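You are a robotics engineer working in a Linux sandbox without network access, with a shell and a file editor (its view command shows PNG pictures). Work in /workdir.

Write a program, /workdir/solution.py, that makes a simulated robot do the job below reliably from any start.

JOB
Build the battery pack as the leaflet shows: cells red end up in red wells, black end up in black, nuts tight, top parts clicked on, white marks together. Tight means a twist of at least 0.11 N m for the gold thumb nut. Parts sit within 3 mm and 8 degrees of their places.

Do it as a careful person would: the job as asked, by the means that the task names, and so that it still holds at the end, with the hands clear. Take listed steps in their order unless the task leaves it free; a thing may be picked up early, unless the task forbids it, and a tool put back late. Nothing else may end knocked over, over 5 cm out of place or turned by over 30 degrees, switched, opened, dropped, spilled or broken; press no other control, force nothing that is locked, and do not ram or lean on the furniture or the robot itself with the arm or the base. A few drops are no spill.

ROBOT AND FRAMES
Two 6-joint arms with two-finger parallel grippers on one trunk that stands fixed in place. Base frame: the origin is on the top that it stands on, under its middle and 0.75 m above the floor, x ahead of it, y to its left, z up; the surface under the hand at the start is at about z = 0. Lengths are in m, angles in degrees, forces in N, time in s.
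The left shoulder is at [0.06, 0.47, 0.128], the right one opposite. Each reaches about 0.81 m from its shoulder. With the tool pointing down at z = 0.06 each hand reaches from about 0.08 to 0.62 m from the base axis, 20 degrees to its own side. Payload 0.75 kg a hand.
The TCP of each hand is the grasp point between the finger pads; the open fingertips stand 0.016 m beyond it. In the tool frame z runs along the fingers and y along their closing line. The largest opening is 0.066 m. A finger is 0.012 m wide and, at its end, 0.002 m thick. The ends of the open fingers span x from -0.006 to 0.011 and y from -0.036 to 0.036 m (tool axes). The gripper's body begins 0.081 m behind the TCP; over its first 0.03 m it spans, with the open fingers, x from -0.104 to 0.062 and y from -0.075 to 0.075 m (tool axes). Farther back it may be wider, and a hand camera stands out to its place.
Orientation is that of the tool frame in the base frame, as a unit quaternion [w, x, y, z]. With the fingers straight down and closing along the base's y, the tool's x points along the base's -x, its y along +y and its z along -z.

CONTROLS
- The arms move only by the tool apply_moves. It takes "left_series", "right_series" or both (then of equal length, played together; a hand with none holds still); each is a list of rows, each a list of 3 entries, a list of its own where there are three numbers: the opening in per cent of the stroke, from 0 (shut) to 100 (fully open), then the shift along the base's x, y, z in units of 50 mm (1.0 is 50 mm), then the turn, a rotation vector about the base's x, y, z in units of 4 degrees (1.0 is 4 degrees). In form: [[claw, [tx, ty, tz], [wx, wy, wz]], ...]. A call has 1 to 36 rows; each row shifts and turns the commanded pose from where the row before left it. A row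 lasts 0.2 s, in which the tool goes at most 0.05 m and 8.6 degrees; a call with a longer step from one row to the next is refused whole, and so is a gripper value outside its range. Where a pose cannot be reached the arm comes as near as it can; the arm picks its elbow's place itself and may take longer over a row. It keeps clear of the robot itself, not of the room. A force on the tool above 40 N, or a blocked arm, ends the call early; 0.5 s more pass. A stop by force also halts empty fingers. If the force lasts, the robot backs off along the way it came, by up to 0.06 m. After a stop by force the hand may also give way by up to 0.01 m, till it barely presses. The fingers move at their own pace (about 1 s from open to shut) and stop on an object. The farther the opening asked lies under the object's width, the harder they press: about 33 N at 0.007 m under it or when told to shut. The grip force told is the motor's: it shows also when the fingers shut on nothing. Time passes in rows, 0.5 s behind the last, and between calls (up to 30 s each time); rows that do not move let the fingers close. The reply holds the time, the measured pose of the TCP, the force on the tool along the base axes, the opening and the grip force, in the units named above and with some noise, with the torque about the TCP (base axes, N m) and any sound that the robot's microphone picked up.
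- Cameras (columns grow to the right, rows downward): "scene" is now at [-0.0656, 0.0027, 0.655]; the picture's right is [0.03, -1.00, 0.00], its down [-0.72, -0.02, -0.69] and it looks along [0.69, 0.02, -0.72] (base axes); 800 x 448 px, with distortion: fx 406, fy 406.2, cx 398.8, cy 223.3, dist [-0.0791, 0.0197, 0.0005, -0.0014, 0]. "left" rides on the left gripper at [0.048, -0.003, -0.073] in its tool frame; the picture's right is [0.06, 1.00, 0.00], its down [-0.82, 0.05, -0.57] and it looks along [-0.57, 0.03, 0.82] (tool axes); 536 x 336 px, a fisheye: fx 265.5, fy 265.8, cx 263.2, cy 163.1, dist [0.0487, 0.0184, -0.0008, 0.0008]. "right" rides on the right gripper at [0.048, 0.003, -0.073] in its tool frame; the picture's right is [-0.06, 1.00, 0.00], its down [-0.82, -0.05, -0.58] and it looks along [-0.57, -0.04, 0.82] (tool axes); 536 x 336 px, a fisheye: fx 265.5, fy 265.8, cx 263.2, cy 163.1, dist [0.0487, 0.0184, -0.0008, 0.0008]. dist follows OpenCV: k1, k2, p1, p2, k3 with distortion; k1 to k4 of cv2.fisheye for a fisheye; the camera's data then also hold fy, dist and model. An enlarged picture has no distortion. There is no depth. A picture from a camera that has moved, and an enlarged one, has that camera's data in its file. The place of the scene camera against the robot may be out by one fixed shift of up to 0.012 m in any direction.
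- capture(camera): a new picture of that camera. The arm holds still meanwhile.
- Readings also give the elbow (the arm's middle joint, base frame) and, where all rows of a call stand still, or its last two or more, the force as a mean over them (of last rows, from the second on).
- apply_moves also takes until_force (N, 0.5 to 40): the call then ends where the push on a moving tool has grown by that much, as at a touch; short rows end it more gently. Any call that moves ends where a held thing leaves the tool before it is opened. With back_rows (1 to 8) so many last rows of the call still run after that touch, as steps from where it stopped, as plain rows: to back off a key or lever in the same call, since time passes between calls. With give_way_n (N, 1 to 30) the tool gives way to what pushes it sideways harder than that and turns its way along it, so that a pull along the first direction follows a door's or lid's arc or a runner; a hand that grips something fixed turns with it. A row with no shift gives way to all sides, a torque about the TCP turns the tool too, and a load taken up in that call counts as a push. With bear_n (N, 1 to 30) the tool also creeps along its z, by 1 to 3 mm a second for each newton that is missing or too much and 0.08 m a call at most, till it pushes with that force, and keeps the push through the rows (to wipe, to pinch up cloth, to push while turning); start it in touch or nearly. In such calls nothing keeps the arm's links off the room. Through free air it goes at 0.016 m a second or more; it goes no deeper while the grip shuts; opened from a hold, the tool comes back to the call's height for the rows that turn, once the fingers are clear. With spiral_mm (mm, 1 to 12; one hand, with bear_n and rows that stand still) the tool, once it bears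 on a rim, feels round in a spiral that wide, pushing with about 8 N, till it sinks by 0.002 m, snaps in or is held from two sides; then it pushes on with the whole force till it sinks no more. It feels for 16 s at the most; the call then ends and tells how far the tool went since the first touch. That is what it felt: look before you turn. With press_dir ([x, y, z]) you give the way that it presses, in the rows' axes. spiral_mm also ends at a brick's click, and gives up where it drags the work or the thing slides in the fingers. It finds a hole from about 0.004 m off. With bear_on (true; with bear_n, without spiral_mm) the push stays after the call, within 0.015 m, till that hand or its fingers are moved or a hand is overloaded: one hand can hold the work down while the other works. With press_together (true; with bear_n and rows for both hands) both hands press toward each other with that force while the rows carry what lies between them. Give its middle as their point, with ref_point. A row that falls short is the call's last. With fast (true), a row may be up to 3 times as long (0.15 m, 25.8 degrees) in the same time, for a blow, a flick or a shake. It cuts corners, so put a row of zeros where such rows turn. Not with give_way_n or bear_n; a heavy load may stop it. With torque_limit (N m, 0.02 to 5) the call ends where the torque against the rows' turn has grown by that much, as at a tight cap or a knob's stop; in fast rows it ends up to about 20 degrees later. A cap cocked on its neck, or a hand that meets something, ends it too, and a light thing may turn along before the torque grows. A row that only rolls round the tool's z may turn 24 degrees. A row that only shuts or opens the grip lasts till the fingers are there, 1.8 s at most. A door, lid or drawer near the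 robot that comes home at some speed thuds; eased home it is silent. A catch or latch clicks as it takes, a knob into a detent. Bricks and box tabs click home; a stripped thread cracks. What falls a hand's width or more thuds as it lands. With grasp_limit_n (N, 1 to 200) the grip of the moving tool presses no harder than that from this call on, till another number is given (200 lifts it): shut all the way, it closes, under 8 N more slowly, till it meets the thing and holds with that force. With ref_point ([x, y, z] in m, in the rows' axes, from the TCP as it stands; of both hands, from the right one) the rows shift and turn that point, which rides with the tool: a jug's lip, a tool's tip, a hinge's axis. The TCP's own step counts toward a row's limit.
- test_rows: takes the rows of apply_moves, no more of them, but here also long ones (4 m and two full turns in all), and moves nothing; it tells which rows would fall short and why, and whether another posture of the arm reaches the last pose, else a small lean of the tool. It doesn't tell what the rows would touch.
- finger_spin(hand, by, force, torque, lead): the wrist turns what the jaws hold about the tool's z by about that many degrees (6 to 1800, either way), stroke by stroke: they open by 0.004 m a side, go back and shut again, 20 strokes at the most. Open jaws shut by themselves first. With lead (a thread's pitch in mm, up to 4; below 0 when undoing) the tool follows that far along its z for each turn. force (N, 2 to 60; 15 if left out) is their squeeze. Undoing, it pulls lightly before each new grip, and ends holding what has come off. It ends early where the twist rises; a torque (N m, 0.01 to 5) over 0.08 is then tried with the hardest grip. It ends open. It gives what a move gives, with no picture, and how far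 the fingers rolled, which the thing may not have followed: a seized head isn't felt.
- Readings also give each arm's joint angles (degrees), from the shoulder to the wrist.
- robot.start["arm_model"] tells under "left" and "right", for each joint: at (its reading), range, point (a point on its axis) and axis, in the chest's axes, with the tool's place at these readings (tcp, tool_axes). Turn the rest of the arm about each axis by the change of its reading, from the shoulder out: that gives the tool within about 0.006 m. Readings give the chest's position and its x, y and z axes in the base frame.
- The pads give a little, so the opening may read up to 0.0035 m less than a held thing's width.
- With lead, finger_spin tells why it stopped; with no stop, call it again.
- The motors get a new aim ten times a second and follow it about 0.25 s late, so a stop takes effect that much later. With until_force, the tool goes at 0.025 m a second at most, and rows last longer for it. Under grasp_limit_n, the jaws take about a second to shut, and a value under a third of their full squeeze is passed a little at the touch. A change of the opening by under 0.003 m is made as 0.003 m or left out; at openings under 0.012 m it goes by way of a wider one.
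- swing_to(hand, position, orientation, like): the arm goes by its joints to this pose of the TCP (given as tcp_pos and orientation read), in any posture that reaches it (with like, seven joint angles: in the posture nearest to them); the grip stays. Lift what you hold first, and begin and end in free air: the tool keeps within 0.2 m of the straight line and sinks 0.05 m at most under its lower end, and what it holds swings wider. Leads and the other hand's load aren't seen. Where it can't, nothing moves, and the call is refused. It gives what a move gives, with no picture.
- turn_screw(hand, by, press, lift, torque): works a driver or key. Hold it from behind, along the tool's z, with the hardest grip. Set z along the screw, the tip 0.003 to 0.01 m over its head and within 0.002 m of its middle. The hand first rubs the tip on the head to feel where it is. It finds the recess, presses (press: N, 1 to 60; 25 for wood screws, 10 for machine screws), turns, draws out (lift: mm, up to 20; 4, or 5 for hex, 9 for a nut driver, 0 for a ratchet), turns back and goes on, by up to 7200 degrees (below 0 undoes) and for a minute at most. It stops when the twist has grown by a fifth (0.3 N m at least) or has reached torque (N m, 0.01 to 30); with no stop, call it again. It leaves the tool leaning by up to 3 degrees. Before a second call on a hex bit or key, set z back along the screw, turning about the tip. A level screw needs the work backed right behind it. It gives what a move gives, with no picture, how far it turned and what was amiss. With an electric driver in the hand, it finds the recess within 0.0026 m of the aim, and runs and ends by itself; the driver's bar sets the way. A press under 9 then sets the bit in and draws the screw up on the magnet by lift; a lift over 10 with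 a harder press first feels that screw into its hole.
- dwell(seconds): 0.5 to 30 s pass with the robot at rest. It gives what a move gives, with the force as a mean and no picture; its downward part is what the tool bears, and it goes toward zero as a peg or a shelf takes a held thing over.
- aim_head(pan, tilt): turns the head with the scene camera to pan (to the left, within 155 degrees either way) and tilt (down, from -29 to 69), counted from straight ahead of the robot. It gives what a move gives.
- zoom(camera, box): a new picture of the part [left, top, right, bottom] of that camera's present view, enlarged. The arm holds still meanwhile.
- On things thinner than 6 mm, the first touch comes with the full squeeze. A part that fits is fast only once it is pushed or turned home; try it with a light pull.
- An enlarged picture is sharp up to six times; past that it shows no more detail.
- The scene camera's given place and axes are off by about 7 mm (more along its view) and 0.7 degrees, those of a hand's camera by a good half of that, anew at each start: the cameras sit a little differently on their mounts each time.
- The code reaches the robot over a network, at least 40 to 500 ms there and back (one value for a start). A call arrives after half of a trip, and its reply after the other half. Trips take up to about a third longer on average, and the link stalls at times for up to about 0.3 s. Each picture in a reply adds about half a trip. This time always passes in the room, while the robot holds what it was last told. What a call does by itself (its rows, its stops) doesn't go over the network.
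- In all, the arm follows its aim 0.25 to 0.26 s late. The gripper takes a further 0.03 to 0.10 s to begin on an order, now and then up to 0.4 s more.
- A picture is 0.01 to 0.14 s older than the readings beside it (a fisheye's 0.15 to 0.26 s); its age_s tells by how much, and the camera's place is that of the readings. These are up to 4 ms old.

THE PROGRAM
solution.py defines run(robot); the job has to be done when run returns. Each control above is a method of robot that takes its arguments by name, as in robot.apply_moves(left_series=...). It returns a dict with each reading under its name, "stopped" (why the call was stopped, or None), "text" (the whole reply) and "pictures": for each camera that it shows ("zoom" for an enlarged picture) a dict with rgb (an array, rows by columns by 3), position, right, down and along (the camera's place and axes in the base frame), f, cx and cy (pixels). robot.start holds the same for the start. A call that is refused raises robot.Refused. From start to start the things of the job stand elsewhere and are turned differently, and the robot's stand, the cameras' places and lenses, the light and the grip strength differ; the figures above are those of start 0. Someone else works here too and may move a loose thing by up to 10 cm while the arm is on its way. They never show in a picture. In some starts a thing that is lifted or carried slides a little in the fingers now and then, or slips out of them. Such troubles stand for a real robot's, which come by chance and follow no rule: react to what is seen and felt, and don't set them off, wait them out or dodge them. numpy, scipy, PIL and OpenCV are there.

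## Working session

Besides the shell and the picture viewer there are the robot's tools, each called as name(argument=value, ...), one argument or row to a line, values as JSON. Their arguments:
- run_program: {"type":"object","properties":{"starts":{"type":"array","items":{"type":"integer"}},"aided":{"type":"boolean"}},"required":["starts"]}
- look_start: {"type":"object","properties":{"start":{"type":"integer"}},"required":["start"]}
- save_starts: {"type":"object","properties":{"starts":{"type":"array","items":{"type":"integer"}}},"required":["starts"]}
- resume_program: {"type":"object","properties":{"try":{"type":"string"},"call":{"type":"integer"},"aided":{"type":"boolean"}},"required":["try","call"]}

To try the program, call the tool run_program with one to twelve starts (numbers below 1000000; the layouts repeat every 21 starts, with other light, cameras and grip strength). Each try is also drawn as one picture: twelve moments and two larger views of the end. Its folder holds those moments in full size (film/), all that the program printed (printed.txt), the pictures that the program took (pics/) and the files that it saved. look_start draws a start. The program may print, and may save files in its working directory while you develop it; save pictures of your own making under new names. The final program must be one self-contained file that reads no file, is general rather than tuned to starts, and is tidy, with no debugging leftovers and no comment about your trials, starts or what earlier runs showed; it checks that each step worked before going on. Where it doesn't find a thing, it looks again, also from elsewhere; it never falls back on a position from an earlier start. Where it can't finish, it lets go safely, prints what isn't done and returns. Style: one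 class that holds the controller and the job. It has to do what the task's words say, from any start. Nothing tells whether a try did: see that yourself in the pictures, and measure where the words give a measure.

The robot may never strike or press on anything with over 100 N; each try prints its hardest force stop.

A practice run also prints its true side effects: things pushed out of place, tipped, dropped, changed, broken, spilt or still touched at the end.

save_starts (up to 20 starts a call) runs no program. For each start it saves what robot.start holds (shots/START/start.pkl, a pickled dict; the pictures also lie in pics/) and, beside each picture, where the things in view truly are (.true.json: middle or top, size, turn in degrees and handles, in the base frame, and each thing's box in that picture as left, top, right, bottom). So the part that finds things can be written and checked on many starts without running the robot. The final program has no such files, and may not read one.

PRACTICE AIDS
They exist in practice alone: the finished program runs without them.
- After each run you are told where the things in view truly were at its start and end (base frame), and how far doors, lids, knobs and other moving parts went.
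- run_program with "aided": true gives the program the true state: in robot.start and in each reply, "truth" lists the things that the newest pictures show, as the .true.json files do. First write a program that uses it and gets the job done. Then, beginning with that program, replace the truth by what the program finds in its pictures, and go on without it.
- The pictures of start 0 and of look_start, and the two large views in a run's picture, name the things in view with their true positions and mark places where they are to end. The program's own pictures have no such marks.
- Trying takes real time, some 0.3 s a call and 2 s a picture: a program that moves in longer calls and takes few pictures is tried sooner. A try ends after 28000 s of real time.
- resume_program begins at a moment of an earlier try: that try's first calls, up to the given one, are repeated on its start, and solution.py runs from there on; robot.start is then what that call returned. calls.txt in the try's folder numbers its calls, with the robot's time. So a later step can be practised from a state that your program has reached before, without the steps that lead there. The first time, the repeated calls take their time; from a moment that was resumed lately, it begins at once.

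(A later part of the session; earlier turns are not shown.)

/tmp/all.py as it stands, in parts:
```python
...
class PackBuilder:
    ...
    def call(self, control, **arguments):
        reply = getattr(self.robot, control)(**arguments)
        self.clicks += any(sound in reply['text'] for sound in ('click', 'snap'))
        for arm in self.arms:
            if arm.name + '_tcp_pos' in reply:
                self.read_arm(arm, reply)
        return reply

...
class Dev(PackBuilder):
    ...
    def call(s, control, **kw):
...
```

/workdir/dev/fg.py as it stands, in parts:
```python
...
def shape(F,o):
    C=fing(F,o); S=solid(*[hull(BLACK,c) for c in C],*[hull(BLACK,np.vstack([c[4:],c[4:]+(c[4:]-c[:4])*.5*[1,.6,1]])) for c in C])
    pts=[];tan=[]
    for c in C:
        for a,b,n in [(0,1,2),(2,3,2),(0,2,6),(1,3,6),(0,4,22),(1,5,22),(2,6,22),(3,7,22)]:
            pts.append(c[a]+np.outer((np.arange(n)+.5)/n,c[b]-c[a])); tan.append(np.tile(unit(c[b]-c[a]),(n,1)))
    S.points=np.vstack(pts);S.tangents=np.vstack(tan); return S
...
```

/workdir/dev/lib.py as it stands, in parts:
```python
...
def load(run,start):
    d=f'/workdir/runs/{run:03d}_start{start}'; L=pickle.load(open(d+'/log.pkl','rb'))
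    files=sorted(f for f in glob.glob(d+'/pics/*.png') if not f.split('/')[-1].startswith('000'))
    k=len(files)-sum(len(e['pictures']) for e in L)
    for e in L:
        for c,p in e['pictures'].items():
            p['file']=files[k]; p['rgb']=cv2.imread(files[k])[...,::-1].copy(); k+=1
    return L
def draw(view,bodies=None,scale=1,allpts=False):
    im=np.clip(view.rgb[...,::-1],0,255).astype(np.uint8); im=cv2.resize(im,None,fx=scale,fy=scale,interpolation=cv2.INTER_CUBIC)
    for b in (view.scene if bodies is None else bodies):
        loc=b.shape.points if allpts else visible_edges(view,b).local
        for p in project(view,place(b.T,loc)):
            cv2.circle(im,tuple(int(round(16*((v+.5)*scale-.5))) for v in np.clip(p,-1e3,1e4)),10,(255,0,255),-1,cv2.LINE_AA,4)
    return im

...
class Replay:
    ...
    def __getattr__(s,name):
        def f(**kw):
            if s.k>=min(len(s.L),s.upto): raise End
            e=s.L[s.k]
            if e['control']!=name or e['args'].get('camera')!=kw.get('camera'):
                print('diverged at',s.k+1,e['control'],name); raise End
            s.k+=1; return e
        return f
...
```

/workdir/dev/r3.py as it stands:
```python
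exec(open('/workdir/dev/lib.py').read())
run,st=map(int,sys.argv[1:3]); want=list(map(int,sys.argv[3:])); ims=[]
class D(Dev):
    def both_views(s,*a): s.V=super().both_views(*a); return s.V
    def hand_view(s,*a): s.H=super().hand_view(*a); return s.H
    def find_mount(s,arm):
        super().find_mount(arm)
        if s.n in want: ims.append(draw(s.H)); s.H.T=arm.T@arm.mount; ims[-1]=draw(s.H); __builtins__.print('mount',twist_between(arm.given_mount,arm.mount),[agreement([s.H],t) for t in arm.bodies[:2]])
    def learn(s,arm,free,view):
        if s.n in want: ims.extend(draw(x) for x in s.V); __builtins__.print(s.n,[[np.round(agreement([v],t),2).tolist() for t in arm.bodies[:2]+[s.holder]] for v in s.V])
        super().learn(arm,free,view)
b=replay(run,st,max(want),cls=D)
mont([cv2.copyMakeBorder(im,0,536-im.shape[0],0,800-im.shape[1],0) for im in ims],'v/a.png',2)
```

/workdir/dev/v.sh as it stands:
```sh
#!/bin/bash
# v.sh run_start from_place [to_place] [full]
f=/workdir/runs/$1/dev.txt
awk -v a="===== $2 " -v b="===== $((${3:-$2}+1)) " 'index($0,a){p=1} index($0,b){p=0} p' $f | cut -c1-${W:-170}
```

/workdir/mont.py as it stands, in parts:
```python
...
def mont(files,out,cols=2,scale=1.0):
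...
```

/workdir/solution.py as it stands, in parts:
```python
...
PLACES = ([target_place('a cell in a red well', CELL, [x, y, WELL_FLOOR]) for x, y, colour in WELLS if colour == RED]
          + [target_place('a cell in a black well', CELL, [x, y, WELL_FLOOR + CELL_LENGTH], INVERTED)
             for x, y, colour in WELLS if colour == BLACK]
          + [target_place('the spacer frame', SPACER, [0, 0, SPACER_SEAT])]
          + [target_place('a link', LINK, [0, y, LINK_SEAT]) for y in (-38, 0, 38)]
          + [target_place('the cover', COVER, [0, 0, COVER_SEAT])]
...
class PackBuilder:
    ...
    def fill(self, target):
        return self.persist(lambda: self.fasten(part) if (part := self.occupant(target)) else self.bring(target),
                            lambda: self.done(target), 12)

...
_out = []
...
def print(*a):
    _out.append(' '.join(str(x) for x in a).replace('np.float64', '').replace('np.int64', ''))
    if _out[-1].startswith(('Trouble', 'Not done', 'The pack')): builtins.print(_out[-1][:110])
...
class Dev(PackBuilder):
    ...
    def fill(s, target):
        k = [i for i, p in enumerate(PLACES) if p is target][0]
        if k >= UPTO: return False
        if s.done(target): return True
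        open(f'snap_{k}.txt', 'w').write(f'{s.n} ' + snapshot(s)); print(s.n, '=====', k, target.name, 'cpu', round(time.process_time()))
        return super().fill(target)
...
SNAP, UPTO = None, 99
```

```bash
cd /workdir && export OMP_NUM_THREADS=1 OPENBLAS_NUM_THREADS=1; cat > dev/pic.py <<'P'
# pic.py run start call... : raw pictures of those calls
import sys,glob,pickle,cv2,numpy as np
sys.path.append('/workdir'); from mont import mont
run,st=map(int,sys.argv[1:3]); d=f'/workdir/runs/{run:03d}_start{st}'; L=pickle.load(open(d+'/log.pkl','rb'))
files=sorted((f for f in glob.glob(d+'/pics/*.png') if not f.split('/')[-1].startswith('000_')),key=lambda f:int(f.split('/')[-1].split('_')[0]))
k=len(files)-sum(len(e['pictures']) for e in L); F={}
for n,e in enumerate(L,1):
    for c in e['pictures']: F[n]=files[k]; k+=1
ims=[cv2.imread(F[int(n)]) for n in sys.argv[3:]]
ims=[cv2.copyMakeBorder(i,0,max(0,450-i.shape[0]),0,max(0,640-i.shape[1]),0)[:450,:640] if i.shape[1]<=640 else cv2.copyMakeBorder(j:=cv2.resize(i,None,fx=640/i.shape[1],fy=640/i.shape[1],interpolation=cv2.INTER_AREA),0,max(0,450-j.shape[0]),0,0,0)[:450] for i in ims]
mont(ims,'/workdir/v/a.png',2)
P
cat mont.py; ls runs/025_start27/pics | tail -3; python3 dev/pic.py 25 27 1094 1095 1087 1088
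```

```text
import sys,cv2,numpy as np
def mont(files,out,cols=2,scale=1.0):
    ims=[cv2.imread(f) if isinstance(f,str) else f for f in files]
    ims=[cv2.resize(i,None,fx=scale,fy=scale,interpolation=cv2.INTER_AREA if scale<1 else cv2.INTER_CUBIC) if scale!=1 else i.copy() for i in ims]
    for f,i in zip(files,ims):
        if isinstance(f,str): cv2.putText(i,f.split('/')[-1][:-4],(3,14),0,0.5,(0,255,255),1)
    h=max(i.shape[0] for i in ims);w=max(i.shape[1] for i in ims)
    rows=(len(ims)+cols-1)//cols
    M=np.zeros((rows*h,cols*w,3),np.uint8)
    for k,i in enumerate(ims): M[k//cols*h:k//cols*h+i.shape[0],k%cols*w:k%cols*w+i.shape[1]]=i
    cv2.imwrite(out,M); print(M.shape)
if __name__=='__main__':
    mont(sys.argv[4:],sys.argv[1],int(sys.argv[2]),float(sys.argv[3]))
991_zoom.png
992_zoom.json
992_zoom.png
(900, 1280, 3)
```

View /workdir/v/a.png

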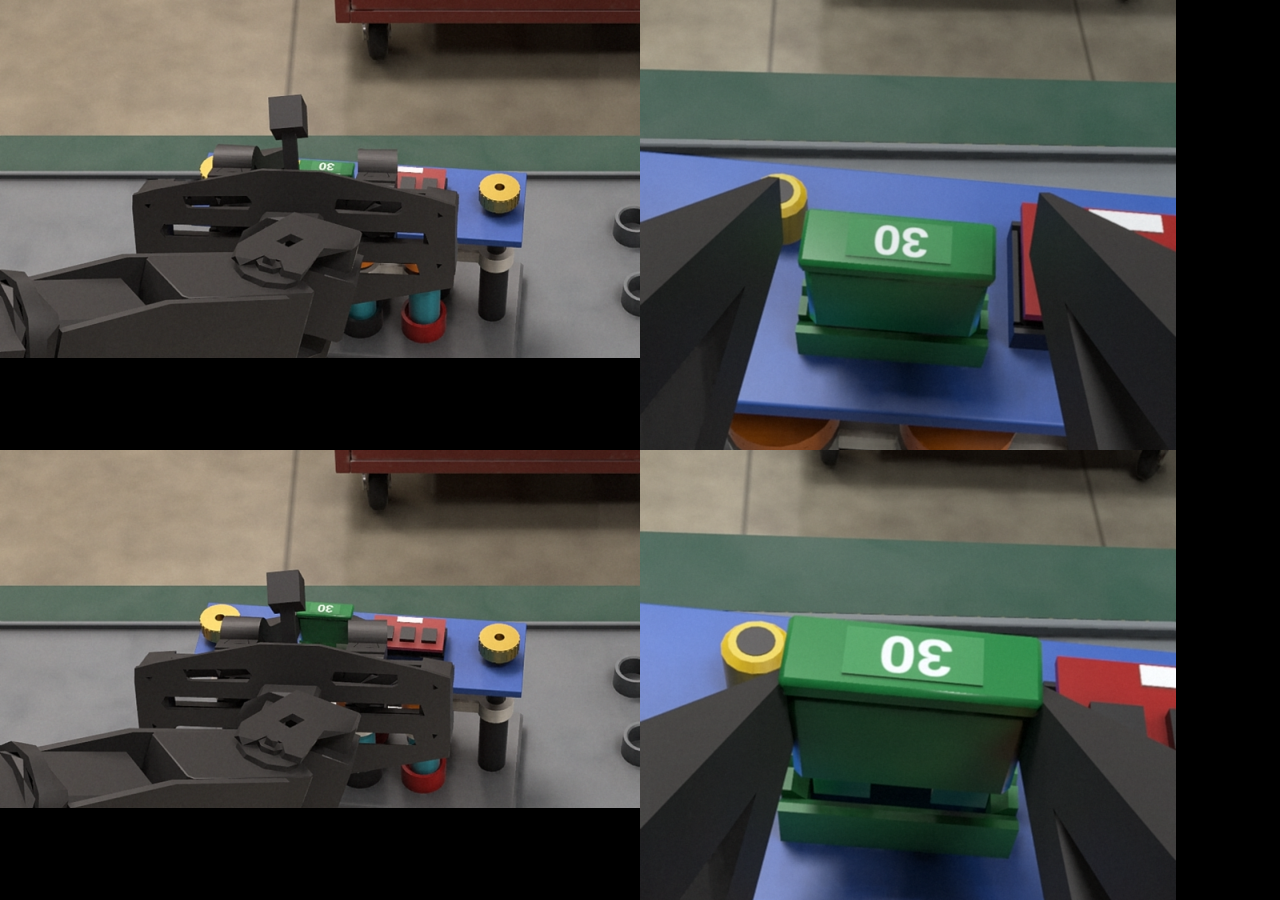

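```bash
cd /workdir && W=200 dev/v.sh 025_start32 7 | grep -v "feel\|tiles" | head -32; echo;  W=200 dev/v.sh 025_start34 14 | grep -v "feel\|tiles" | head -30
```

```text
432 ===== 7 a link cpu 109
436 plan 14.3 [('left', 45, 32, [1, 36, 87, -57, 49, -80]), ('left', 45, 32, [-34, 54, 39, -41, 65, -113])]
440   look l [-0.47  0.21 -0.18 -0.07  0.03 -0.06] ('link', (0.86), [0.28, 0.07, -0.18, -1.06, -0.59, 0.05]) H [0. 0.]
444   look l [ 0.38 -0.12 -0.12 -0.01 -0.04 -0.02] ('link', (0.86), [0.31, -0.25, -0.25, -1.41, -0.95, -0.11]) H [0. 0.]
Trouble: the left hand cannot set the link down as it holds it.
460   look l [-0.35 -0.24  0.12  0.04  0.1  -0.08] ('link', (0.81), [0.57, 0.06, 0.4, -0.22, 2.1, 0.06]) H [0. 0.]
467   look l [ 0.03  0.21 -0.26 -0.07  0.03  0.02] ('link', (0.84), [0.51, 0.89, -0.33, -1.28, -0.3, 0.03]) H [0. 0.]
471 plan 14.6 [('left', 46, 32, [2, 37, 87, -55, 59, -72]), ('left', 45, 32, [-34, 54, 39, -41, 65, -113])]
474   look l [-0.24  0.15 -0.06 -0.03  0.05  0.02] ('link', (0.89), [-0.0, -0.03, 0.03, -0.37, -0.27, 0.07]) H [0. 0.]
478   look l [-0.18 -0.24  0.03  0.02  0.01 -0.02] ('link', (0.89), [0.2, -0.29, -0.08, -1.56, -0.56, -0.0]) H [0. 0.]
Trouble: the left hand cannot set the link down as it holds it.
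492   look l [ 0.27 -0.08  0.06  0.04 -0.01 -0.08] ('link', (0.81), [0.48, 0.03, 0.93, 0.19, 1.78, -0.1]) H [0. 0.]
499   look l [-0.34 -0.13 -0.15 -0.04  0.    0.02] ('link', (0.88), [1.81, 0.99, -0.33, -1.03, -0.36, 0.21]) H [0. 0.]
503 plan 14.5 [('left', 46, 32, [2, 37, 86, -55, 59, -72]), ('left', 45, 32, [-34, 54, 39, -41, 65, -113])]
506   look l [-0.44  0.01  0.21 -0.05 -0.01  0.01] ('link', (0.89), [0.05, -0.08, 0.01, -0.67, -0.24, 0.01]) H [0. 0.]
510   look l [ 0.18  0.25 -0.11  0.06  0.01  0.02] ('link', (0.91), [0.15, -0.29, -0.04, -1.55, -0.52, 0.02]) H [0. 0.]
Trouble: the left hand cannot set the link down as it holds it.
521   look l [ 0.07 -0.37  0.4   0.04 -0.08 -0.1 ] ('link', (0.83), [0.26, 0.04, 0.46, 0.06, 1.79, -0.02]) H [0. 0.]
528   look l [-0.29 -0.05 -0.74  0.06  0.03  0.07] ('link', (0.89), [1.15, 1.02, -0.34, -1.21, -0.36, 0.23]) H [0. 0.]
532 plan 14.6 [('left', 46, 32, [2, 37, 87, -55, 59, -72]), ('left', 45, 32, [-34, 54, 39, -41, 65, -113])]
535   look l [-0.14  0.13  0.21 -0.07  0.05 -0.04] ('link', (0.9), [0.19, 0.02, 0.0, -0.54, -0.17, -0.01]) H [0. 0.]
539   look l [-0.05 -0.01 -0.15  0.02 -0.    0.03] ('link', (0.9), [0.13, -0.27, -0.09, -1.59, -0.55, 0.06]) H [0. 0.]
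547   look l [-0.    0.17  0.52 -0.01 -0.02  0.16] ('link', (0.64), [0.48, 0.02, 0.51, 0.15, 1.77, 0.15]) H [  0.71 515.  ]
547     looked [ 0.17 -2.47 42.31] [-1.98 -0.62 -0.19] F [-8.0, 4.1, 0.8] open 32.6
551   look l [-0.17  0.03 -0.09  0.05 -0.06 -0.02] ('link', (0.66), [0.04, 0.03, -0.05, -0.03, -0.03, -0.04]) H [  0.7 505. ]
551     looked [ 0.65  0.01 13.63] [ 0.19 -0.07  0.27] F [-20.2, 14.6, -2.5] open 32.6
556   look l [ 0.09 -0.47  0.07  0.03 -0.04  0.01] ('link', (0.7), [0.02, -0.01, -0.09, -0.0, -0.11, -0.02]) H [  0.71 499.  ]
556     looked [0.1  0.34 4.73] [0.69 0.22 0.19] F [-2.7, 2.4, 1.3] open 32.6
557     down [-0.36 -0.94  0.2 ] [-0.26 -0.13 -0.04] F [23.2, -15.8, 3.2] open 32.6
558     bear [-1.23 -0.24  1.06 -0.23 -0.28 -0.42] [16.61, -11.34, 9.07]
559     pushed [-0.69  0.69  1.94] [-0.   -0.02  0.  ] F [6.1, -3.5, 0.5] open 32.6
563   look l [-0.22  0.54 -0.1  -0.03 -0.02  0.07] ('link', (0.78), [0.56, -0.27, -1.84, -1.08, -0.46, 0.16]) H [  0.71 563.  ]

1290 ===== 14 the fuse cpu 220
1293 plan 8.5 [('left', 18, 28, [-14, 40, 71, 19, 65, -81]), ('left', 70, 28, [-52, 33, 89, 109, 26, 59])]
1297   look l [ 0.02 -0.33 -0.14  0.08  0.23  0.07] ('fuse', (0.87), [0.31, 0.58, 0.81, 0.51, 0.35, 0.36]) H [0. 0.]
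1302   look l [ 0.1  -0.37  0.05 -0.    0.02 -0.01] ('fuse', (0.85), [0.09, 0.13, -0.12, 0.19, -0.24, 0.04]) H [0. 0.]
1314   look l [ 0.03  0.35  0.44  0.    0.09 -0.07] ('fuse', (0.48), [-1.96, 0.15, -0.94, -1.62, 1.04, 0.3]) ('cover', (0.47), [-0.18, -0.11, -0.01, -0.03, -0.03, -0.09]) H [ 0.5 20. ]
1314     looked [-2.05 -0.76 43.02] [-1.16 -1.19 -1.79] F [1.1, -0.1, 3.2] open 28.9
1320   look l [ 0.41  0.17 -0.22 -0.07  0.   -0.12] ('fuse', (0.45), [0.11, -0.01, -0.15, 0.1, -0.15, -0.24]) ('cover', (0.5), [-0.01, 0.08, 0.09, -0.03, -0.04, 0.06]) H [ 0.57 49.  ]
1320     looked [ 0.47 -1.18 13.77] [-0.42  0.5   0.74] F [-5.2, 8.3, 0.6] open 28.9
1334   look l [-0.12 -0.16 -0.07  0.03  0.   -0.04] ('fuse', (0.35), [-0.45, -0.27, -0.1, 0.13, -1.43, 0.66]) ('cover', (0.51), [0.44, -0.26, 0.09, 0.0, 0.04, -0.14]) H [ 0.62 35.  ]
Trouble: the fuse has slipped.
Trouble: the left hand cannot set the fuse down as it holds it.
Trouble: the left hand cannot set the fuse down as it holds it.
Trouble: the left hand cannot set the fuse down as it holds it.
Trouble: the left hand cannot set the fuse down as it holds it.
Trouble: the left hand cannot set the fuse down as it holds it.
Trouble: the left hand cannot set the fuse down as it holds it.
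Not done: the fuse, the dust cap.
calls 1355 cpu 233
```

```bash
cd /workdir && export OMP_NUM_THREADS=1 OPENBLAS_NUM_THREADS=1; python3 - <<'P'
import re
s=open('dev/lib.py').read()
s=s.replace("""    files=sorted(f for f in glob.glob(d+'/pics/*.png') if not f.split('/')[-1].startswith('000'))""","""    files=sorted((f for f in glob.glob(d+'/pics/*.png') if not f.split('/')[-1].startswith('000_')),key=lambda f:int(f.split('/')[-1].split('_')[0]))""")
s=s.replace("p['rgb']=cv2.imread(files[k])[...,::-1].copy(); k+=1","k+=1")
s=s.replace("s.k+=1; return e","s.k+=1; return {**e,'pictures':{c:{**p,'rgb':cv2.imread(p['file'])[...,::-1].copy()} for c,p in e['pictures'].items()}}")
s+='''
def replay_from(run,start,k,upto=10**9,cls=None,own=False):
    """replay from snapshot k; own: with the run's own solution.py"""
    n,t=open(f'/workdir/runs/{run:03d}_start{start}/snap_{k}.txt').read().split()
    R=Replay(run,start,upto); R.k=int(n); R.start={**R.start,'t':100}
    globals().update(SNAP=t,UPTO=99); b=(cls or Dev)(R); b.n=int(n); globals()['print']=_logprint
    import os; cwd=os.getcwd(); os.chdir('/tmp')
    try:
        for tg in PLACES[k:]: b.fill(tg)
    except End: pass
    finally: del globals()['print']; os.chdir(cwd)
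    return b
'''
open('dev/lib.py','w').write(s)
open('dev/r3.py','w').write('''# r3.py run start snap calls... : overlays of looks, replayed from a snapshot
exec(open('/workdir/dev/lib.py').read())
run,st,k=map(int,sys.argv[1:4]); want=list(map(int,sys.argv[4:])); ims=[]
class D(Dev):
    def both_views(s,*a):
        v=super().both_views(*a); s.vv=v; return v
    def look(s,*a,**k):
        try: return super().look(*a,**k)
        finally:
            if s.n in want: ims.extend(draw(x) for x in s.vv)
b=replay_from(run,st,k,max(want),cls=D)
for l in _out[-12:]: __import__('builtins').print(l[:200])
mont([np.hstack([cv2.copyMakeBorder(a,0,max(0,b.shape[0]-a.shape[0]),0,0,0),cv2.copyMakeBorder(b,0,max(0,a.shape[0]-b.shape[0]),0,0,0)]) for a,b in zip(ims[::2],ims[1::2])],'v/a.png',1)
''')
P
python3 dev/r3.py 25 34 14 1320 1334
```

```text
Trouble: the fuse has slipped.
1320     looked [ 0.47 -1.18 13.77] [-0.42  0.5   0.74] F [-5.2, 8.3, 0.6] open 28.9
1324     feel [ 0.86 -0.31  8.38] [0.67 0.41 0.83] F [-8.4, 10.4, 4.5] open 28.9
1325     feel [ 0.48 -0.07  8.05] [0.95 0.86 1.07] F [-2.5, 5.2, 3.9] open 28.9
1326     feel [ 0.53 -0.06  8.02] [0.87 0.79 1.18] F [-3.0, 3.7, 4.9] open 28.9
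1327     feel [0.65 0.66 8.11] [1.13 0.63 1.38] F [0.3, 2.1, 3.7] open 28.9
1328     feel [0.65 0.66 8.11] [1.13 0.63 1.38] F [0.1, 3.0, 2.4] open 28.9
1329     feel [1.06 0.52 8.21] [0.72 0.16 1.33] F [-1.5, 2.3, 6.2] open 28.9
1330     feel [ 2.06 -0.15  8.2 ] [ 0.41 -0.23  1.35] F [-6.5, 7.9, 6.0] open 28.9
1331     feel [ 2.06 -0.15  8.2 ] [ 0.41 -0.23  1.35] F [-4.4, 6.8, 5.1] open 28.9
1332     feel [1.23 0.2  7.59] [ 1.11 -0.12  1.51] F [-4.6, 4.8, 3.9] open 28.9
1334   look l [-0.12 -0.16 -0.07  0.03  0.   -0.04] ('fuse', (0.35), [-0.45, -0.27, -0.1, 0.13, -1.43, 0.66]) ('cover', (0.51), [0.44, -0.26, 0.09, 0.0, 0.04, -0.14]) H [ 0.62 35.  ]
Trouble: the fuse has slipped.
(1072, 1336, 3)
```

View /workdir/v/a.png

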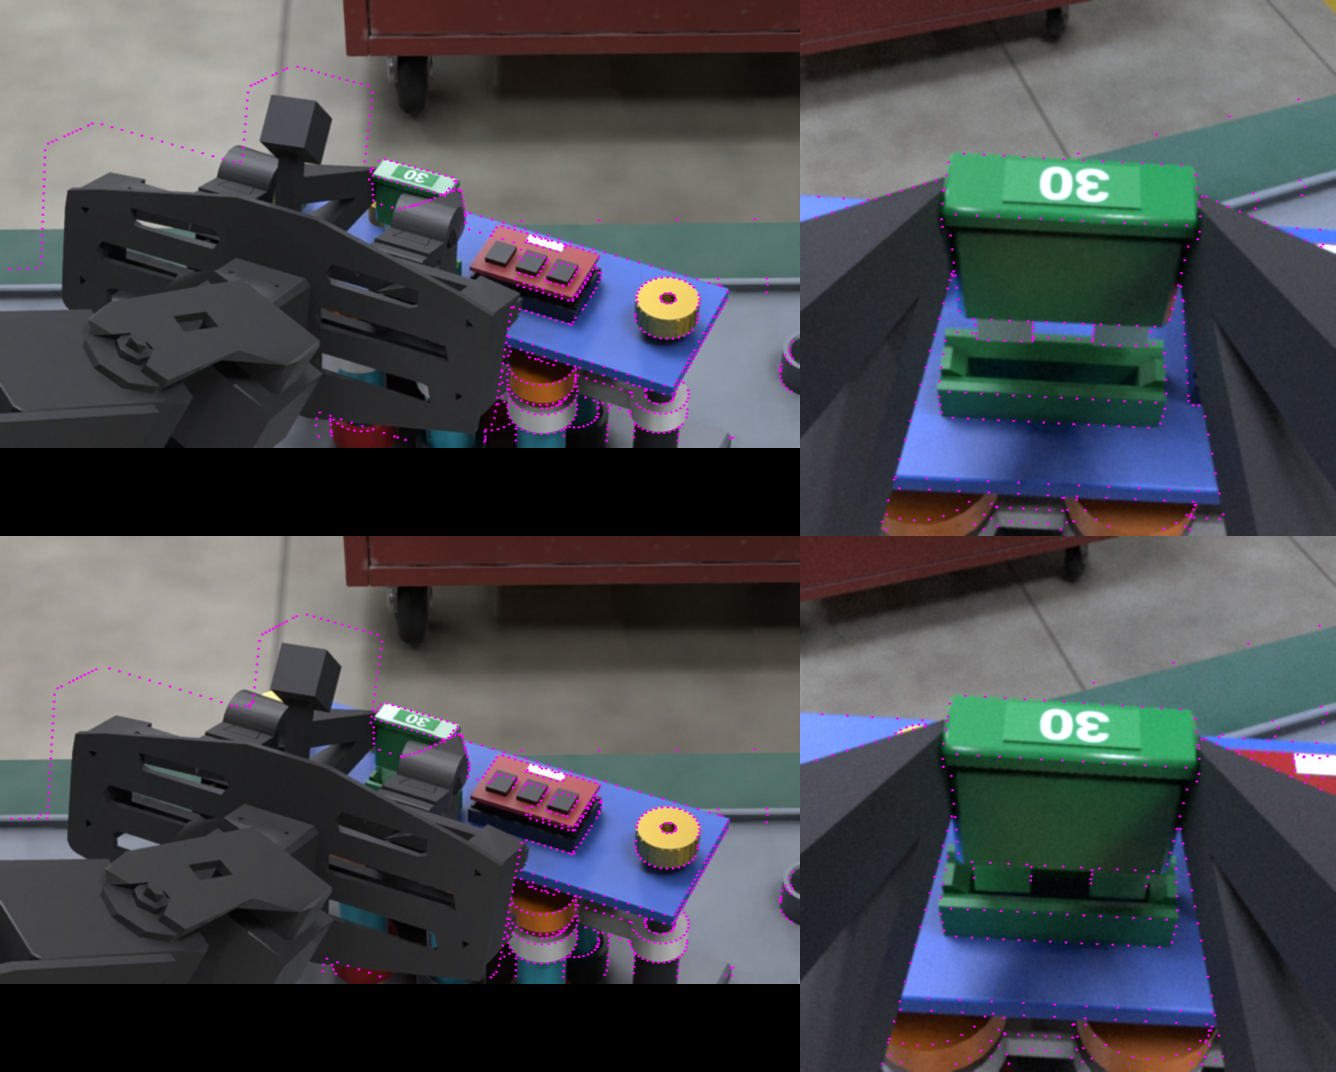

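```bash
cd /workdir && for s in 23 24 33; do grep -B4 -A4 "has slipped" runs/025_start$s/dev.txt | grep -v "tiles\|feel" | cut -c1-170; echo; done
```

```text
185   look r [-0.19  0.13 -0.05 -0.13 -0.04  0.04] ('cell', (0.64), [1.65, -0.38, 2.01, 0.29, 2.54, 0.22]) H [0. 0.]
188   look l [ 0.45  0.9  -0.55 -0.13 -0.   -0.04] ('cell', (0.71), [-1.01, 0.58, 0.03, -0.07, 0.0, 0.04]) H [ 0.67 50.  ]
191   look l [-0.06 -0.21  0.03 -0.02  0.01 -0.01] ('cell', (0.66), [0.2, 0.1, 0.09, -0.21, 0.01, 0.11]) H [ 0.71 54.  ]
202   look l [-0.32 -1.    0.54 -0.2  -0.08 -0.3 ] ('cell', (0.34), [1.11, 0.11, -2.16, -0.12, 0.59, -0.01]) H [  0.68 393.  ]
Trouble: the cell has slipped.
210   look l [-2.24 -0.52 -0.01  0.15  0.21 -0.17] ('cell', (0.51), [-2.45, -0.05, 2.04, -0.16, 1.68, -0.31]) H [0. 0.]
217   look l [-0.25  0.03 -0.34  0.16  0.07 -0.02] ('cell', (0.74), [0.28, -0.08, -1.45, 0.12, -0.16, 0.01]) H [0. 0.]

70   look r [ 0.1  -0.04 -0.19  0.02  0.    0.06] ('cell', (0.81), [0.2, 0.07, -0.11, 0.2, -0.13, -0.0]) H [  0.78 330.  ]
80   look r [-0.25  0.33  0.57 -0.02  0.    0.15] ('cell', (0.46), [0.44, 0.61, 0.46, -0.74, -0.13, 0.49]) H [  0.74 820.  ]
80     looked [ 0.92  0.2  53.22] [ 0.8  -0.18  0.08] F [-5.3, -7.4, 0.2] open 17.1
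86   look r [-0.16  0.19 -0.08  0.08 -0.08 -0.08] ('cell', (0.32), [0.0, 0.52, 0.06, -0.35, 0.06, 0.22]) H [  0.71 805.  ]
Trouble: the cell has slipped.
93   look r [-0.54 -0.55 -0.04 -0.26 -0.04  0.05] ('cell', (0.77), [0.12, -0.65, -0.06, 0.53, 0.12, -0.36]) H [  0.8 477. ]
99   look r [-0.06 -0.12 -0.44  0.04  0.03  0.05] ('cell', (0.82), [1.1, 0.84, -0.03, -0.23, -0.13, 0.01]) H [  0.79 698.  ]

195   look l [ 0.11 -0.1  -0.5  -0.06  0.09 -0.01] ('cell', (0.8), [0.49, 0.03, -0.24, -0.0, 0.0, -0.15]) H [  0.76 199.  ]
206   look l [ 0.   -0.29 -0.15  0.06 -0.09  0.01] ('cell', (0.53), [1.01, 0.03, -1.87, 0.08, -1.06, 0.0]) H [  0.79 682.  ]
206     looked [ 2.04 -1.32 48.13] [-0.73 -1.79 -0.34] F [-3.8, 6.8, 0.0] open 17.0
212   look l [0.07 0.06 0.13 0.01 0.01 0.07] ('cell', (0.32), [-0.16, 0.0, 0.33, 0.04, 0.34, -0.02]) H [  0.76 686.  ]
Trouble: the cell has slipped.
219   look l [ 0.91 -0.02 -0.01  0.06 -0.12  0.01] ('cell', (0.8), [-0.39, -0.1, 0.91, -0.07, 0.16, 0.02]) H [0. 0.]
226   look l [ 0.08 -0.08 -0.14 -0.21 -0.04  0.1 ] ('cell', (0.89), [-0.78, 1.22, -0.66, 0.02, -0.26, 0.06]) H [0. 0.]
--
770 plan 6.5 [('right', 25, 22, [20, 32, 85, -13, 40, 28]), ('right', 25, 22, [42, 36, 58, 9, 62, -22])]
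774   look r [-0.99 -0.41 -1.01 -0.03  0.01  0.04] ('nut', (0.7), [-0.13, 0.27, -0.32, 0.58, -0.02, 0.0]) H [0. 0.]
779   look r [ 0.1   0.2  -0.   -0.04 -0.01 -0.02] ('nut', (0.7), [0.09, 0.04, -0.02, 0.54, 0.04, 0.0]) H [0. 0.]
791   look r [ 0.58 -0.65 -0.81  0.07 -0.21 -0.13] ('nut', (0.3), [-0.67, -0.23, 0.41, 0.54, -1.05, -0.28]) H [  0.5 160. ]
Trouble: the nut has slipped.
797   look r [-0.68 -0.46 -0.41 -0.02  0.04  0.07] ('nut', (0.53), [0.2, -0.0, -0.14, -0.08, 0.48, 0.03]) H [0. 0.]
804   look r [-0.52  0.02 -0.14  0.05 -0.16  0.06] ('nut', (0.75), [-1.18, -0.1, -0.34, 0.26, -0.19, 0.0]) H [0. 0.]
```

```bash
cd /workdir && export OMP_NUM_THREADS=1 OPENBLAS_NUM_THREADS=1; python3 dev/r3.py 25 24 0 86 >/dev/null; cp v/a.png v/b.png;  python3 dev/r3.py 25 33 3 212 > /dev/null; python3 mont.py v/a.png 1 1 v/b.png v/a.png
```

```text
(1072, 1336, 3)
```

View /workdir/v/a.png

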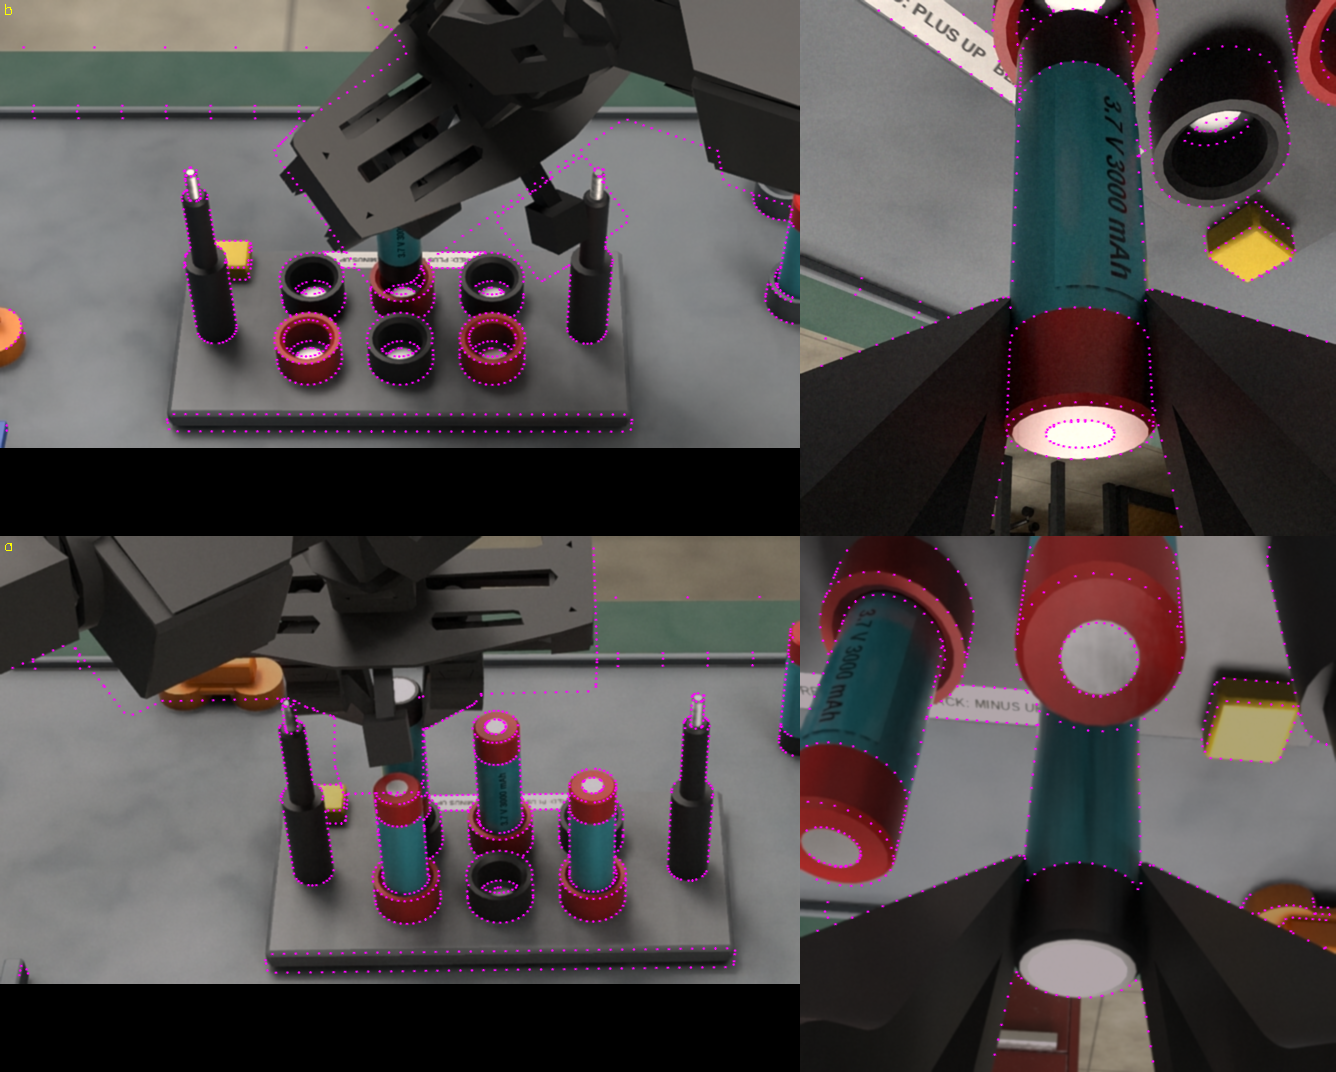

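```bash
cd /workdir && export OMP_NUM_THREADS=1 OPENBLAS_NUM_THREADS=1; W=210 dev/v.sh 025_start28 0 1 | grep -v "feel\|tiles\|looked\|bear" | head -60
```

```text
61 ===== 0 a cell in a red well cpu 17
64 plan 8.9 [('left', 40, 18, [-42, 30, 86, -38, 35, 60]), ('left', 40, 18, [-45, 41, 64, 16, 37, -25])]
67   look l [-0.85 -0.52  0.77 -0.17 -0.13  0.18] ('cell', (0.8), [0.18, -0.01, 0.02, -0.16, 0.04, 0.01]) H [  0.77 397.  ]
71   look l [-0.07 -0.22 -0.28  0.01 -0.03 -0.05] ('cell', (0.86), [-0.0, -0.02, -0.17, 0.07, -0.05, -0.0]) H [  0.78 403.  ]
83   look l [-0.1  -0.57  0.17  0.12  0.2  -0.09] ('cell', (0.75), [0.01, 0.33, 0.45, -0.07, 0.44, 0.01]) H [  0.8 652. ]
89   look l [-0.23 -0.21 -0.11 -0.01  0.03 -0.  ] ('cell', (0.75), [0.16, -0.31, -0.1, 0.24, 0.23, -0.19]) H [  0.77 765.  ]
93   look l [-0.07 -0.06 -0.16 -0.   -0.01 -0.01] ('cell', (0.64), [-0.02, 0.03, 0.02, -0.02, -0.01, 0.01]) H [  0.77 739.  ]
94     down [ 0.3  -0.81  0.17] [-0.09 -0.03  0.2 ] F [0.6, -0.3, 4.5] open 17.2
96     pushed [-1.    0.77  0.2 ] [ 0.1  -0.04  0.42] F [-9.3, 9.8, 3.4] open 17.2
100   look l [ 0.36  0.01 -0.37  0.07 -0.03  0.04] ('cell', (0.74), [0.26, -1.2, 0.32, -0.47, 0.06, -0.06]) H [  0.77 737.  ]
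100   miss [0.75 0.52 0.37] holder [-0.02 -0.03 -0.04]
100 ===== 1 a cell in a red well cpu 23
103 plan 19.4 [('right', 67, 18, [36, 38, 90, -107, 34, 127]), ('right', 62, 18, [55, 18, 86, -47, 21, -48]), ('left', 57, 18, [-41, 19, 81, -45, 35, -1]), ('left', 50, 18, [-26, 50, 54, -52, 73, -86])]
107   look r [-0.98  0.98 -1.52 -0.02  0.17  0.2 ] ('cell', (0.82), [-2.71, -0.57, -0.82, -0.45, -0.87, 0.01]) H [ 0.66 98.  ]
110   look r [-0.1   0.   -0.12 -0.    0.01  0.01] ('cell', (0.18), [-1.45, 1.44, 1.43, 0.36, 6.78, 0.11]) H [  0.67 103.  ]
Trouble: the cell is no longer where it was.
116 plan 19.4 [('right', 67, 18, [36, 38, 91, -107, 34, 127]), ('right', 62, 18, [55, 18, 86, -47, 21, -48]), ('left', 57, 18, [-41, 19, 81, -45, 35, -1]), ('left', 50, 18, [-26, 50, 54, -52, 73, -86])]
119   look r [ 0.14  0.04 -0.33  0.   -0.06  0.  ] ('cell', (0.9), [-2.74, -0.44, -0.75, -0.17, -1.03, 0.01]) H [ 0.65 98.  ]
122   look r [-0.05 -0.   -0.07  0.    0.   -0.  ] ('cell', (0.0), [0.0, 0.0, 0.0, 0.0, 0.0, 0.0]) H [  0.63 102.  ]
Trouble: the cell is no longer where it was.
128 plan 19.4 [('right', 67, 18, [36, 38, 91, -108, 34, 127]), ('right', 62, 18, [55, 18, 86, -47, 21, -48]), ('left', 57, 18, [-41, 19, 81, -45, 35, -1]), ('left', 50, 18, [-26, 50, 54, -52, 73, -86])]
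131   look r [-0.28  0.04 -0.69 -0.03 -0.06  0.02] ('cell', (0.83), [-3.04, -0.32, -1.16, -0.01, -0.77, -0.01]) H [ 0.67 98.  ]
135   look r [-0.28 -0.05 -0.35 -0.    0.    0.03] ('cell', (0.35), [-4.06, -2.72, 1.37, -2.7, 10.61, 0.08]) H [  0.64 102.  ]
147   look r [ 1.47 -1.7  -1.34 -0.02  0.15  0.34] ('cell', (0.57), [0.65, 0.19, 2.55, 0.18, -8.44, 0.31]) H [  0.77 131.  ]
150   look l [ 0.84  0.74  1.   -0.09  0.07  0.06] ('cell', (0.67), [1.32, 6.23, -1.25, 1.28, 2.3, 4.72]) H [  0.75 121.  ]
157   look l [ 0.34 -0.06  0.15 -0.09  0.03 -0.05] ('cell', (0.77), [0.09, 0.19, -0.24, 0.04, 0.04, 0.23]) H [  0.75 139.  ]
166 STOPPED stopped in row 4 (right hand): the force on the tool passed its limit at 40 N (the readings are from after the stop) (hand on the other arm); the commanded pose is now the measured one
Trouble: the right arm was stopped (stopped in row 4 (right hand): the force on the tool passed its limit at 40 N (the readings are from after the stop) (hand on the other arm); the commanded pose is now the me
174 plan 20.0 [('right', 48, 18, [24, 39, 76, 42, 25, 128]), ('right', 57, 18, [52, 17, 85, -26, 24, 88]), ('left', 76, 18, [-42, 19, 95, -105, 28, -150]), ('left', 70, 18, [-23, 54, 59, -74, 75, 109])]
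177   look r [0.77 0.14 0.33 0.34 0.15 0.33] ('cell', (0.6), [0.13, 0.17, 0.55, 0.19, -0.58, -0.0]) H [  0.62 220.  ]
181   look r [ 0.15  0.15 -0.13  0.07 -0.01  0.04] ('cell', (0.56), [-0.0, 0.06, -0.11, 0.08, 0.02, -0.0]) H [  0.58 236.  ]
191   look r [ 0.55 -0.06  0.85  0.1  -0.29 -0.03] ('cell', (0.64), [0.94, -0.57, 0.29, 0.47, 2.12, 0.54]) H [ 0.57 38.  ]
194   look l [ 0.39  0.68 -0.12 -0.23 -0.13  0.31] ('cell', (0.73), [-0.05, 1.03, -0.93, 0.01, 0.42, 0.49]) H [0.7 8. ]
201   look l [ 0.1   0.47  0.19 -0.08 -0.03  0.04] ('cell', (0.76), [0.16, 0.19, -0.3, -0.02, 0.65, 0.14]) H [0. 0.]
Trouble: the second hand missed the cell.
215   look r [ 3.06 -1.68  0.99 -0.6  -0.12 -0.18] ('cell', (0.77), [-1.05, -0.32, -0.72, 0.11, -1.0, -0.1]) H [0. 0.]
221   look r [ 0.02  0.39  0.85 -0.21 -0.01 -0.22] ('cell', (0.75), [-0.58, 0.59, -0.81, 0.07, 0.02, -0.16]) H [0. 0.]
225 plan 20.3 [('right', 54, 18, [16, 31, 94, 74, 38, -98]), ('right', 45, 18, [54, 22, 70, -18, 46, -109]), ('left', 76, 18, [-42, 19, 95, -105, 28, -150]), ('left', 70, 18, [-23, 54, 59, -74, 75, 109])]
228   look r [-0.5   0.9   0.94 -0.01 -0.17  0.27] ('cell', (0.81), [2.48, -0.91, -0.99, -0.62, -1.52, 0.22]) H [  0.61 168.  ]
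231   look r [-0.2   0.08  0.18 -0.03 -0.01  0.01] ('cell', (0.85), [1.84, -0.65, 0.01, -0.77, -1.76, 0.03]) H [  0.55 166.  ]
240   look r [ 0.57 -0.59 -1.25 -0.13  0.23  0.02] ('cell', (0.63), [0.57, 0.28, 0.6, -0.31, -1.66, 0.25]) H [  0.69 412.  ]
243   look l [ 0.52  0.45 -0.46 -0.15 -0.01  0.  ] ('cell', (0.73), [-0.23, 1.82, 0.79, 0.01, -0.01, 0.2]) H [ 0.79 12.  ]
247   look l [-0.03 -0.12  0.07 -0.06 -0.02 -0.02] ('cell', (0.82), [-0.22, 0.1, -0.09, -0.0, 0.13, -0.05]) H [0. 0.]
Trouble: the second hand missed the cell.
262   look r [ 0.8  -0.53  1.37 -0.14  0.   -0.04] ('cell', (0.72), [0.63, 2.5, 0.33, -0.22, 0.92, 0.17]) H [0. 0.]
269   look r [ 0.29  0.06  0.48 -0.23  0.1   0.  ] ('cell', (0.86), [-0.88, -1.26, -0.91, 0.18, -0.14, -0.06]) H [0. 0.]
273 plan 21.3 [('right', 70, 18, [-7, 34, 101, 80, 71, -132]), ('right', 62, 18, [64, 33, 62, -60, 58, -23]), ('left', 73, 18, [-36, 21, 89, -87, 40, -127]), ('left', 25, 18, [-46, 41, 58, 15, 59, -36])]
276   look r [-0.9   1.06  1.32 -0.4  -0.08  0.08] ('cell', (0.72), [0.42, -0.3, -0.62, 0.03, 0.28, -0.0]) H [  0.58 143.  ]
281   look r [ 0.3   0.23  0.25 -0.06 -0.02  0.01] ('cell', (0.79), [0.1, -0.05, 0.14, -0.27, -0.33, 0.0]) H [  0.53 128.  ]
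290   look r [-0.04  0.26 -0.04  0.13  0.09 -0.03] ('cell', (0.61), [1.56, 0.86, -1.51, -0.24, 2.41, 0.56]) H [ 0.81 14.  ]
293   look l [-0.2  -0.52 -0.26  0.01 -0.02  0.01] ('cell', (0.72), [1.61, 1.1, 1.08, 1.08, 0.56, 1.96]) H [0.7 8. ]
300   look l [-0.25 -0.21  0.06 -0.01 -0.03  0.03] ('cell', (0.77), [0.13, -0.1, -0.21, 0.27, 0.16, -0.27]) H [0. 0.]
Trouble: the left arm was stopped (a pose was out of reach).
313   look r [-0.39  0.25  0.46 -0.3   0.05  0.06] ('cell', (0.66), [0.09, 1.09, -0.39, 0.23, 0.27, -0.79]) H [  0.7 112. ]
320   look r [-0.02  0.06 -0.05 -0.06  0.02  0.01] ('cell', (0.73), [0.5, 2.0, 0.27, -0.13, -0.17, -0.02]) H [  0.74 111.  ]
324 plan 21.2 [('right', 70, 18, [-4, 35, 99, 62, 89, -137]), ('right', 62, 18, [64, 33, 63, -60, 58, -23]), ('left', 73, 18, [-36, 21, 89, -87, 40, -127]), ('left', 25, 18, [-46, 41, 59, 15, 59, -36])]
328   look r [-0.15  0.13  0.1  -0.19  0.13  0.  ] ('cell', (0.77), [-0.15, -0.03, 0.11, 0.01, 0.09, -0.04]) H [  0.75 112.  ]
332   look r [ 0.2  -0.15 -0.11 -0.04 -0.   -0.  ] ('cell', (0.7), [0.02, -0.01, 0.03, -0.19, -0.07, -0.0]) H [  0.72 121.  ]
340   look r [-0.31 -0.74 -0.93  0.08 -0.11 -0.12] ('cell', (0.59), [1.49, 1.12, -1.04, -0.64, 1.67, 1.55]) H [ 0.77 11.  ]
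343   look l [ 0.13 -0.26 -0.5   0.    0.   -0.  ] ('cell', (0.68), [1.79, 1.68, 2.24, -0.11, -0.09, 2.24]) H [0. 0.]
```

View /workdir/runs/025_start28/film.png

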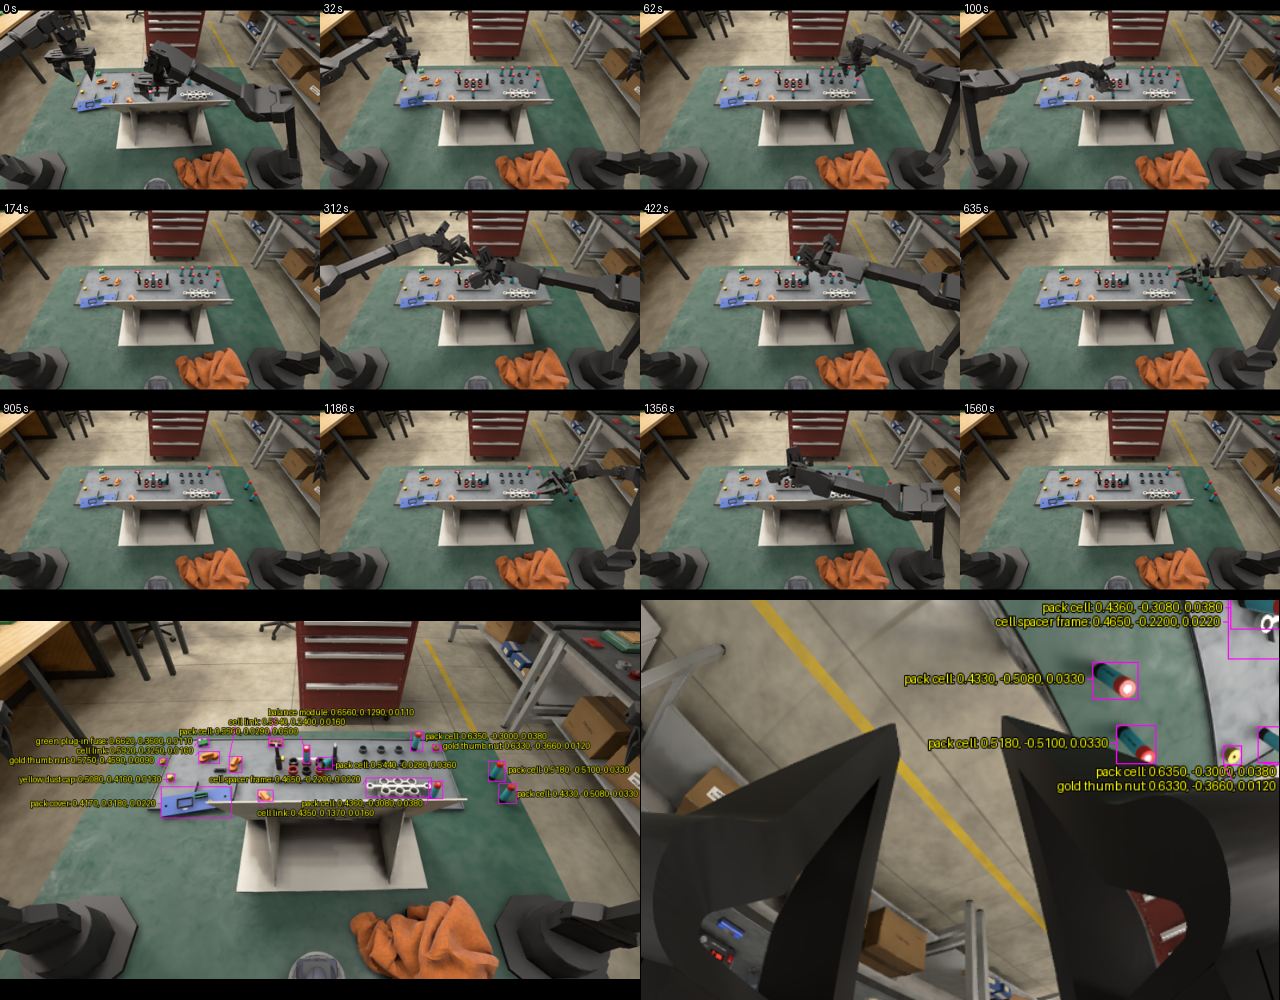

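```bash
cd /workdir && export OMP_NUM_THREADS=1 OPENBLAS_NUM_THREADS=1; python3 dev/r3.py 25 28 1 107 110 | tail -1
```

```text
(1072, 1336, 3)
```

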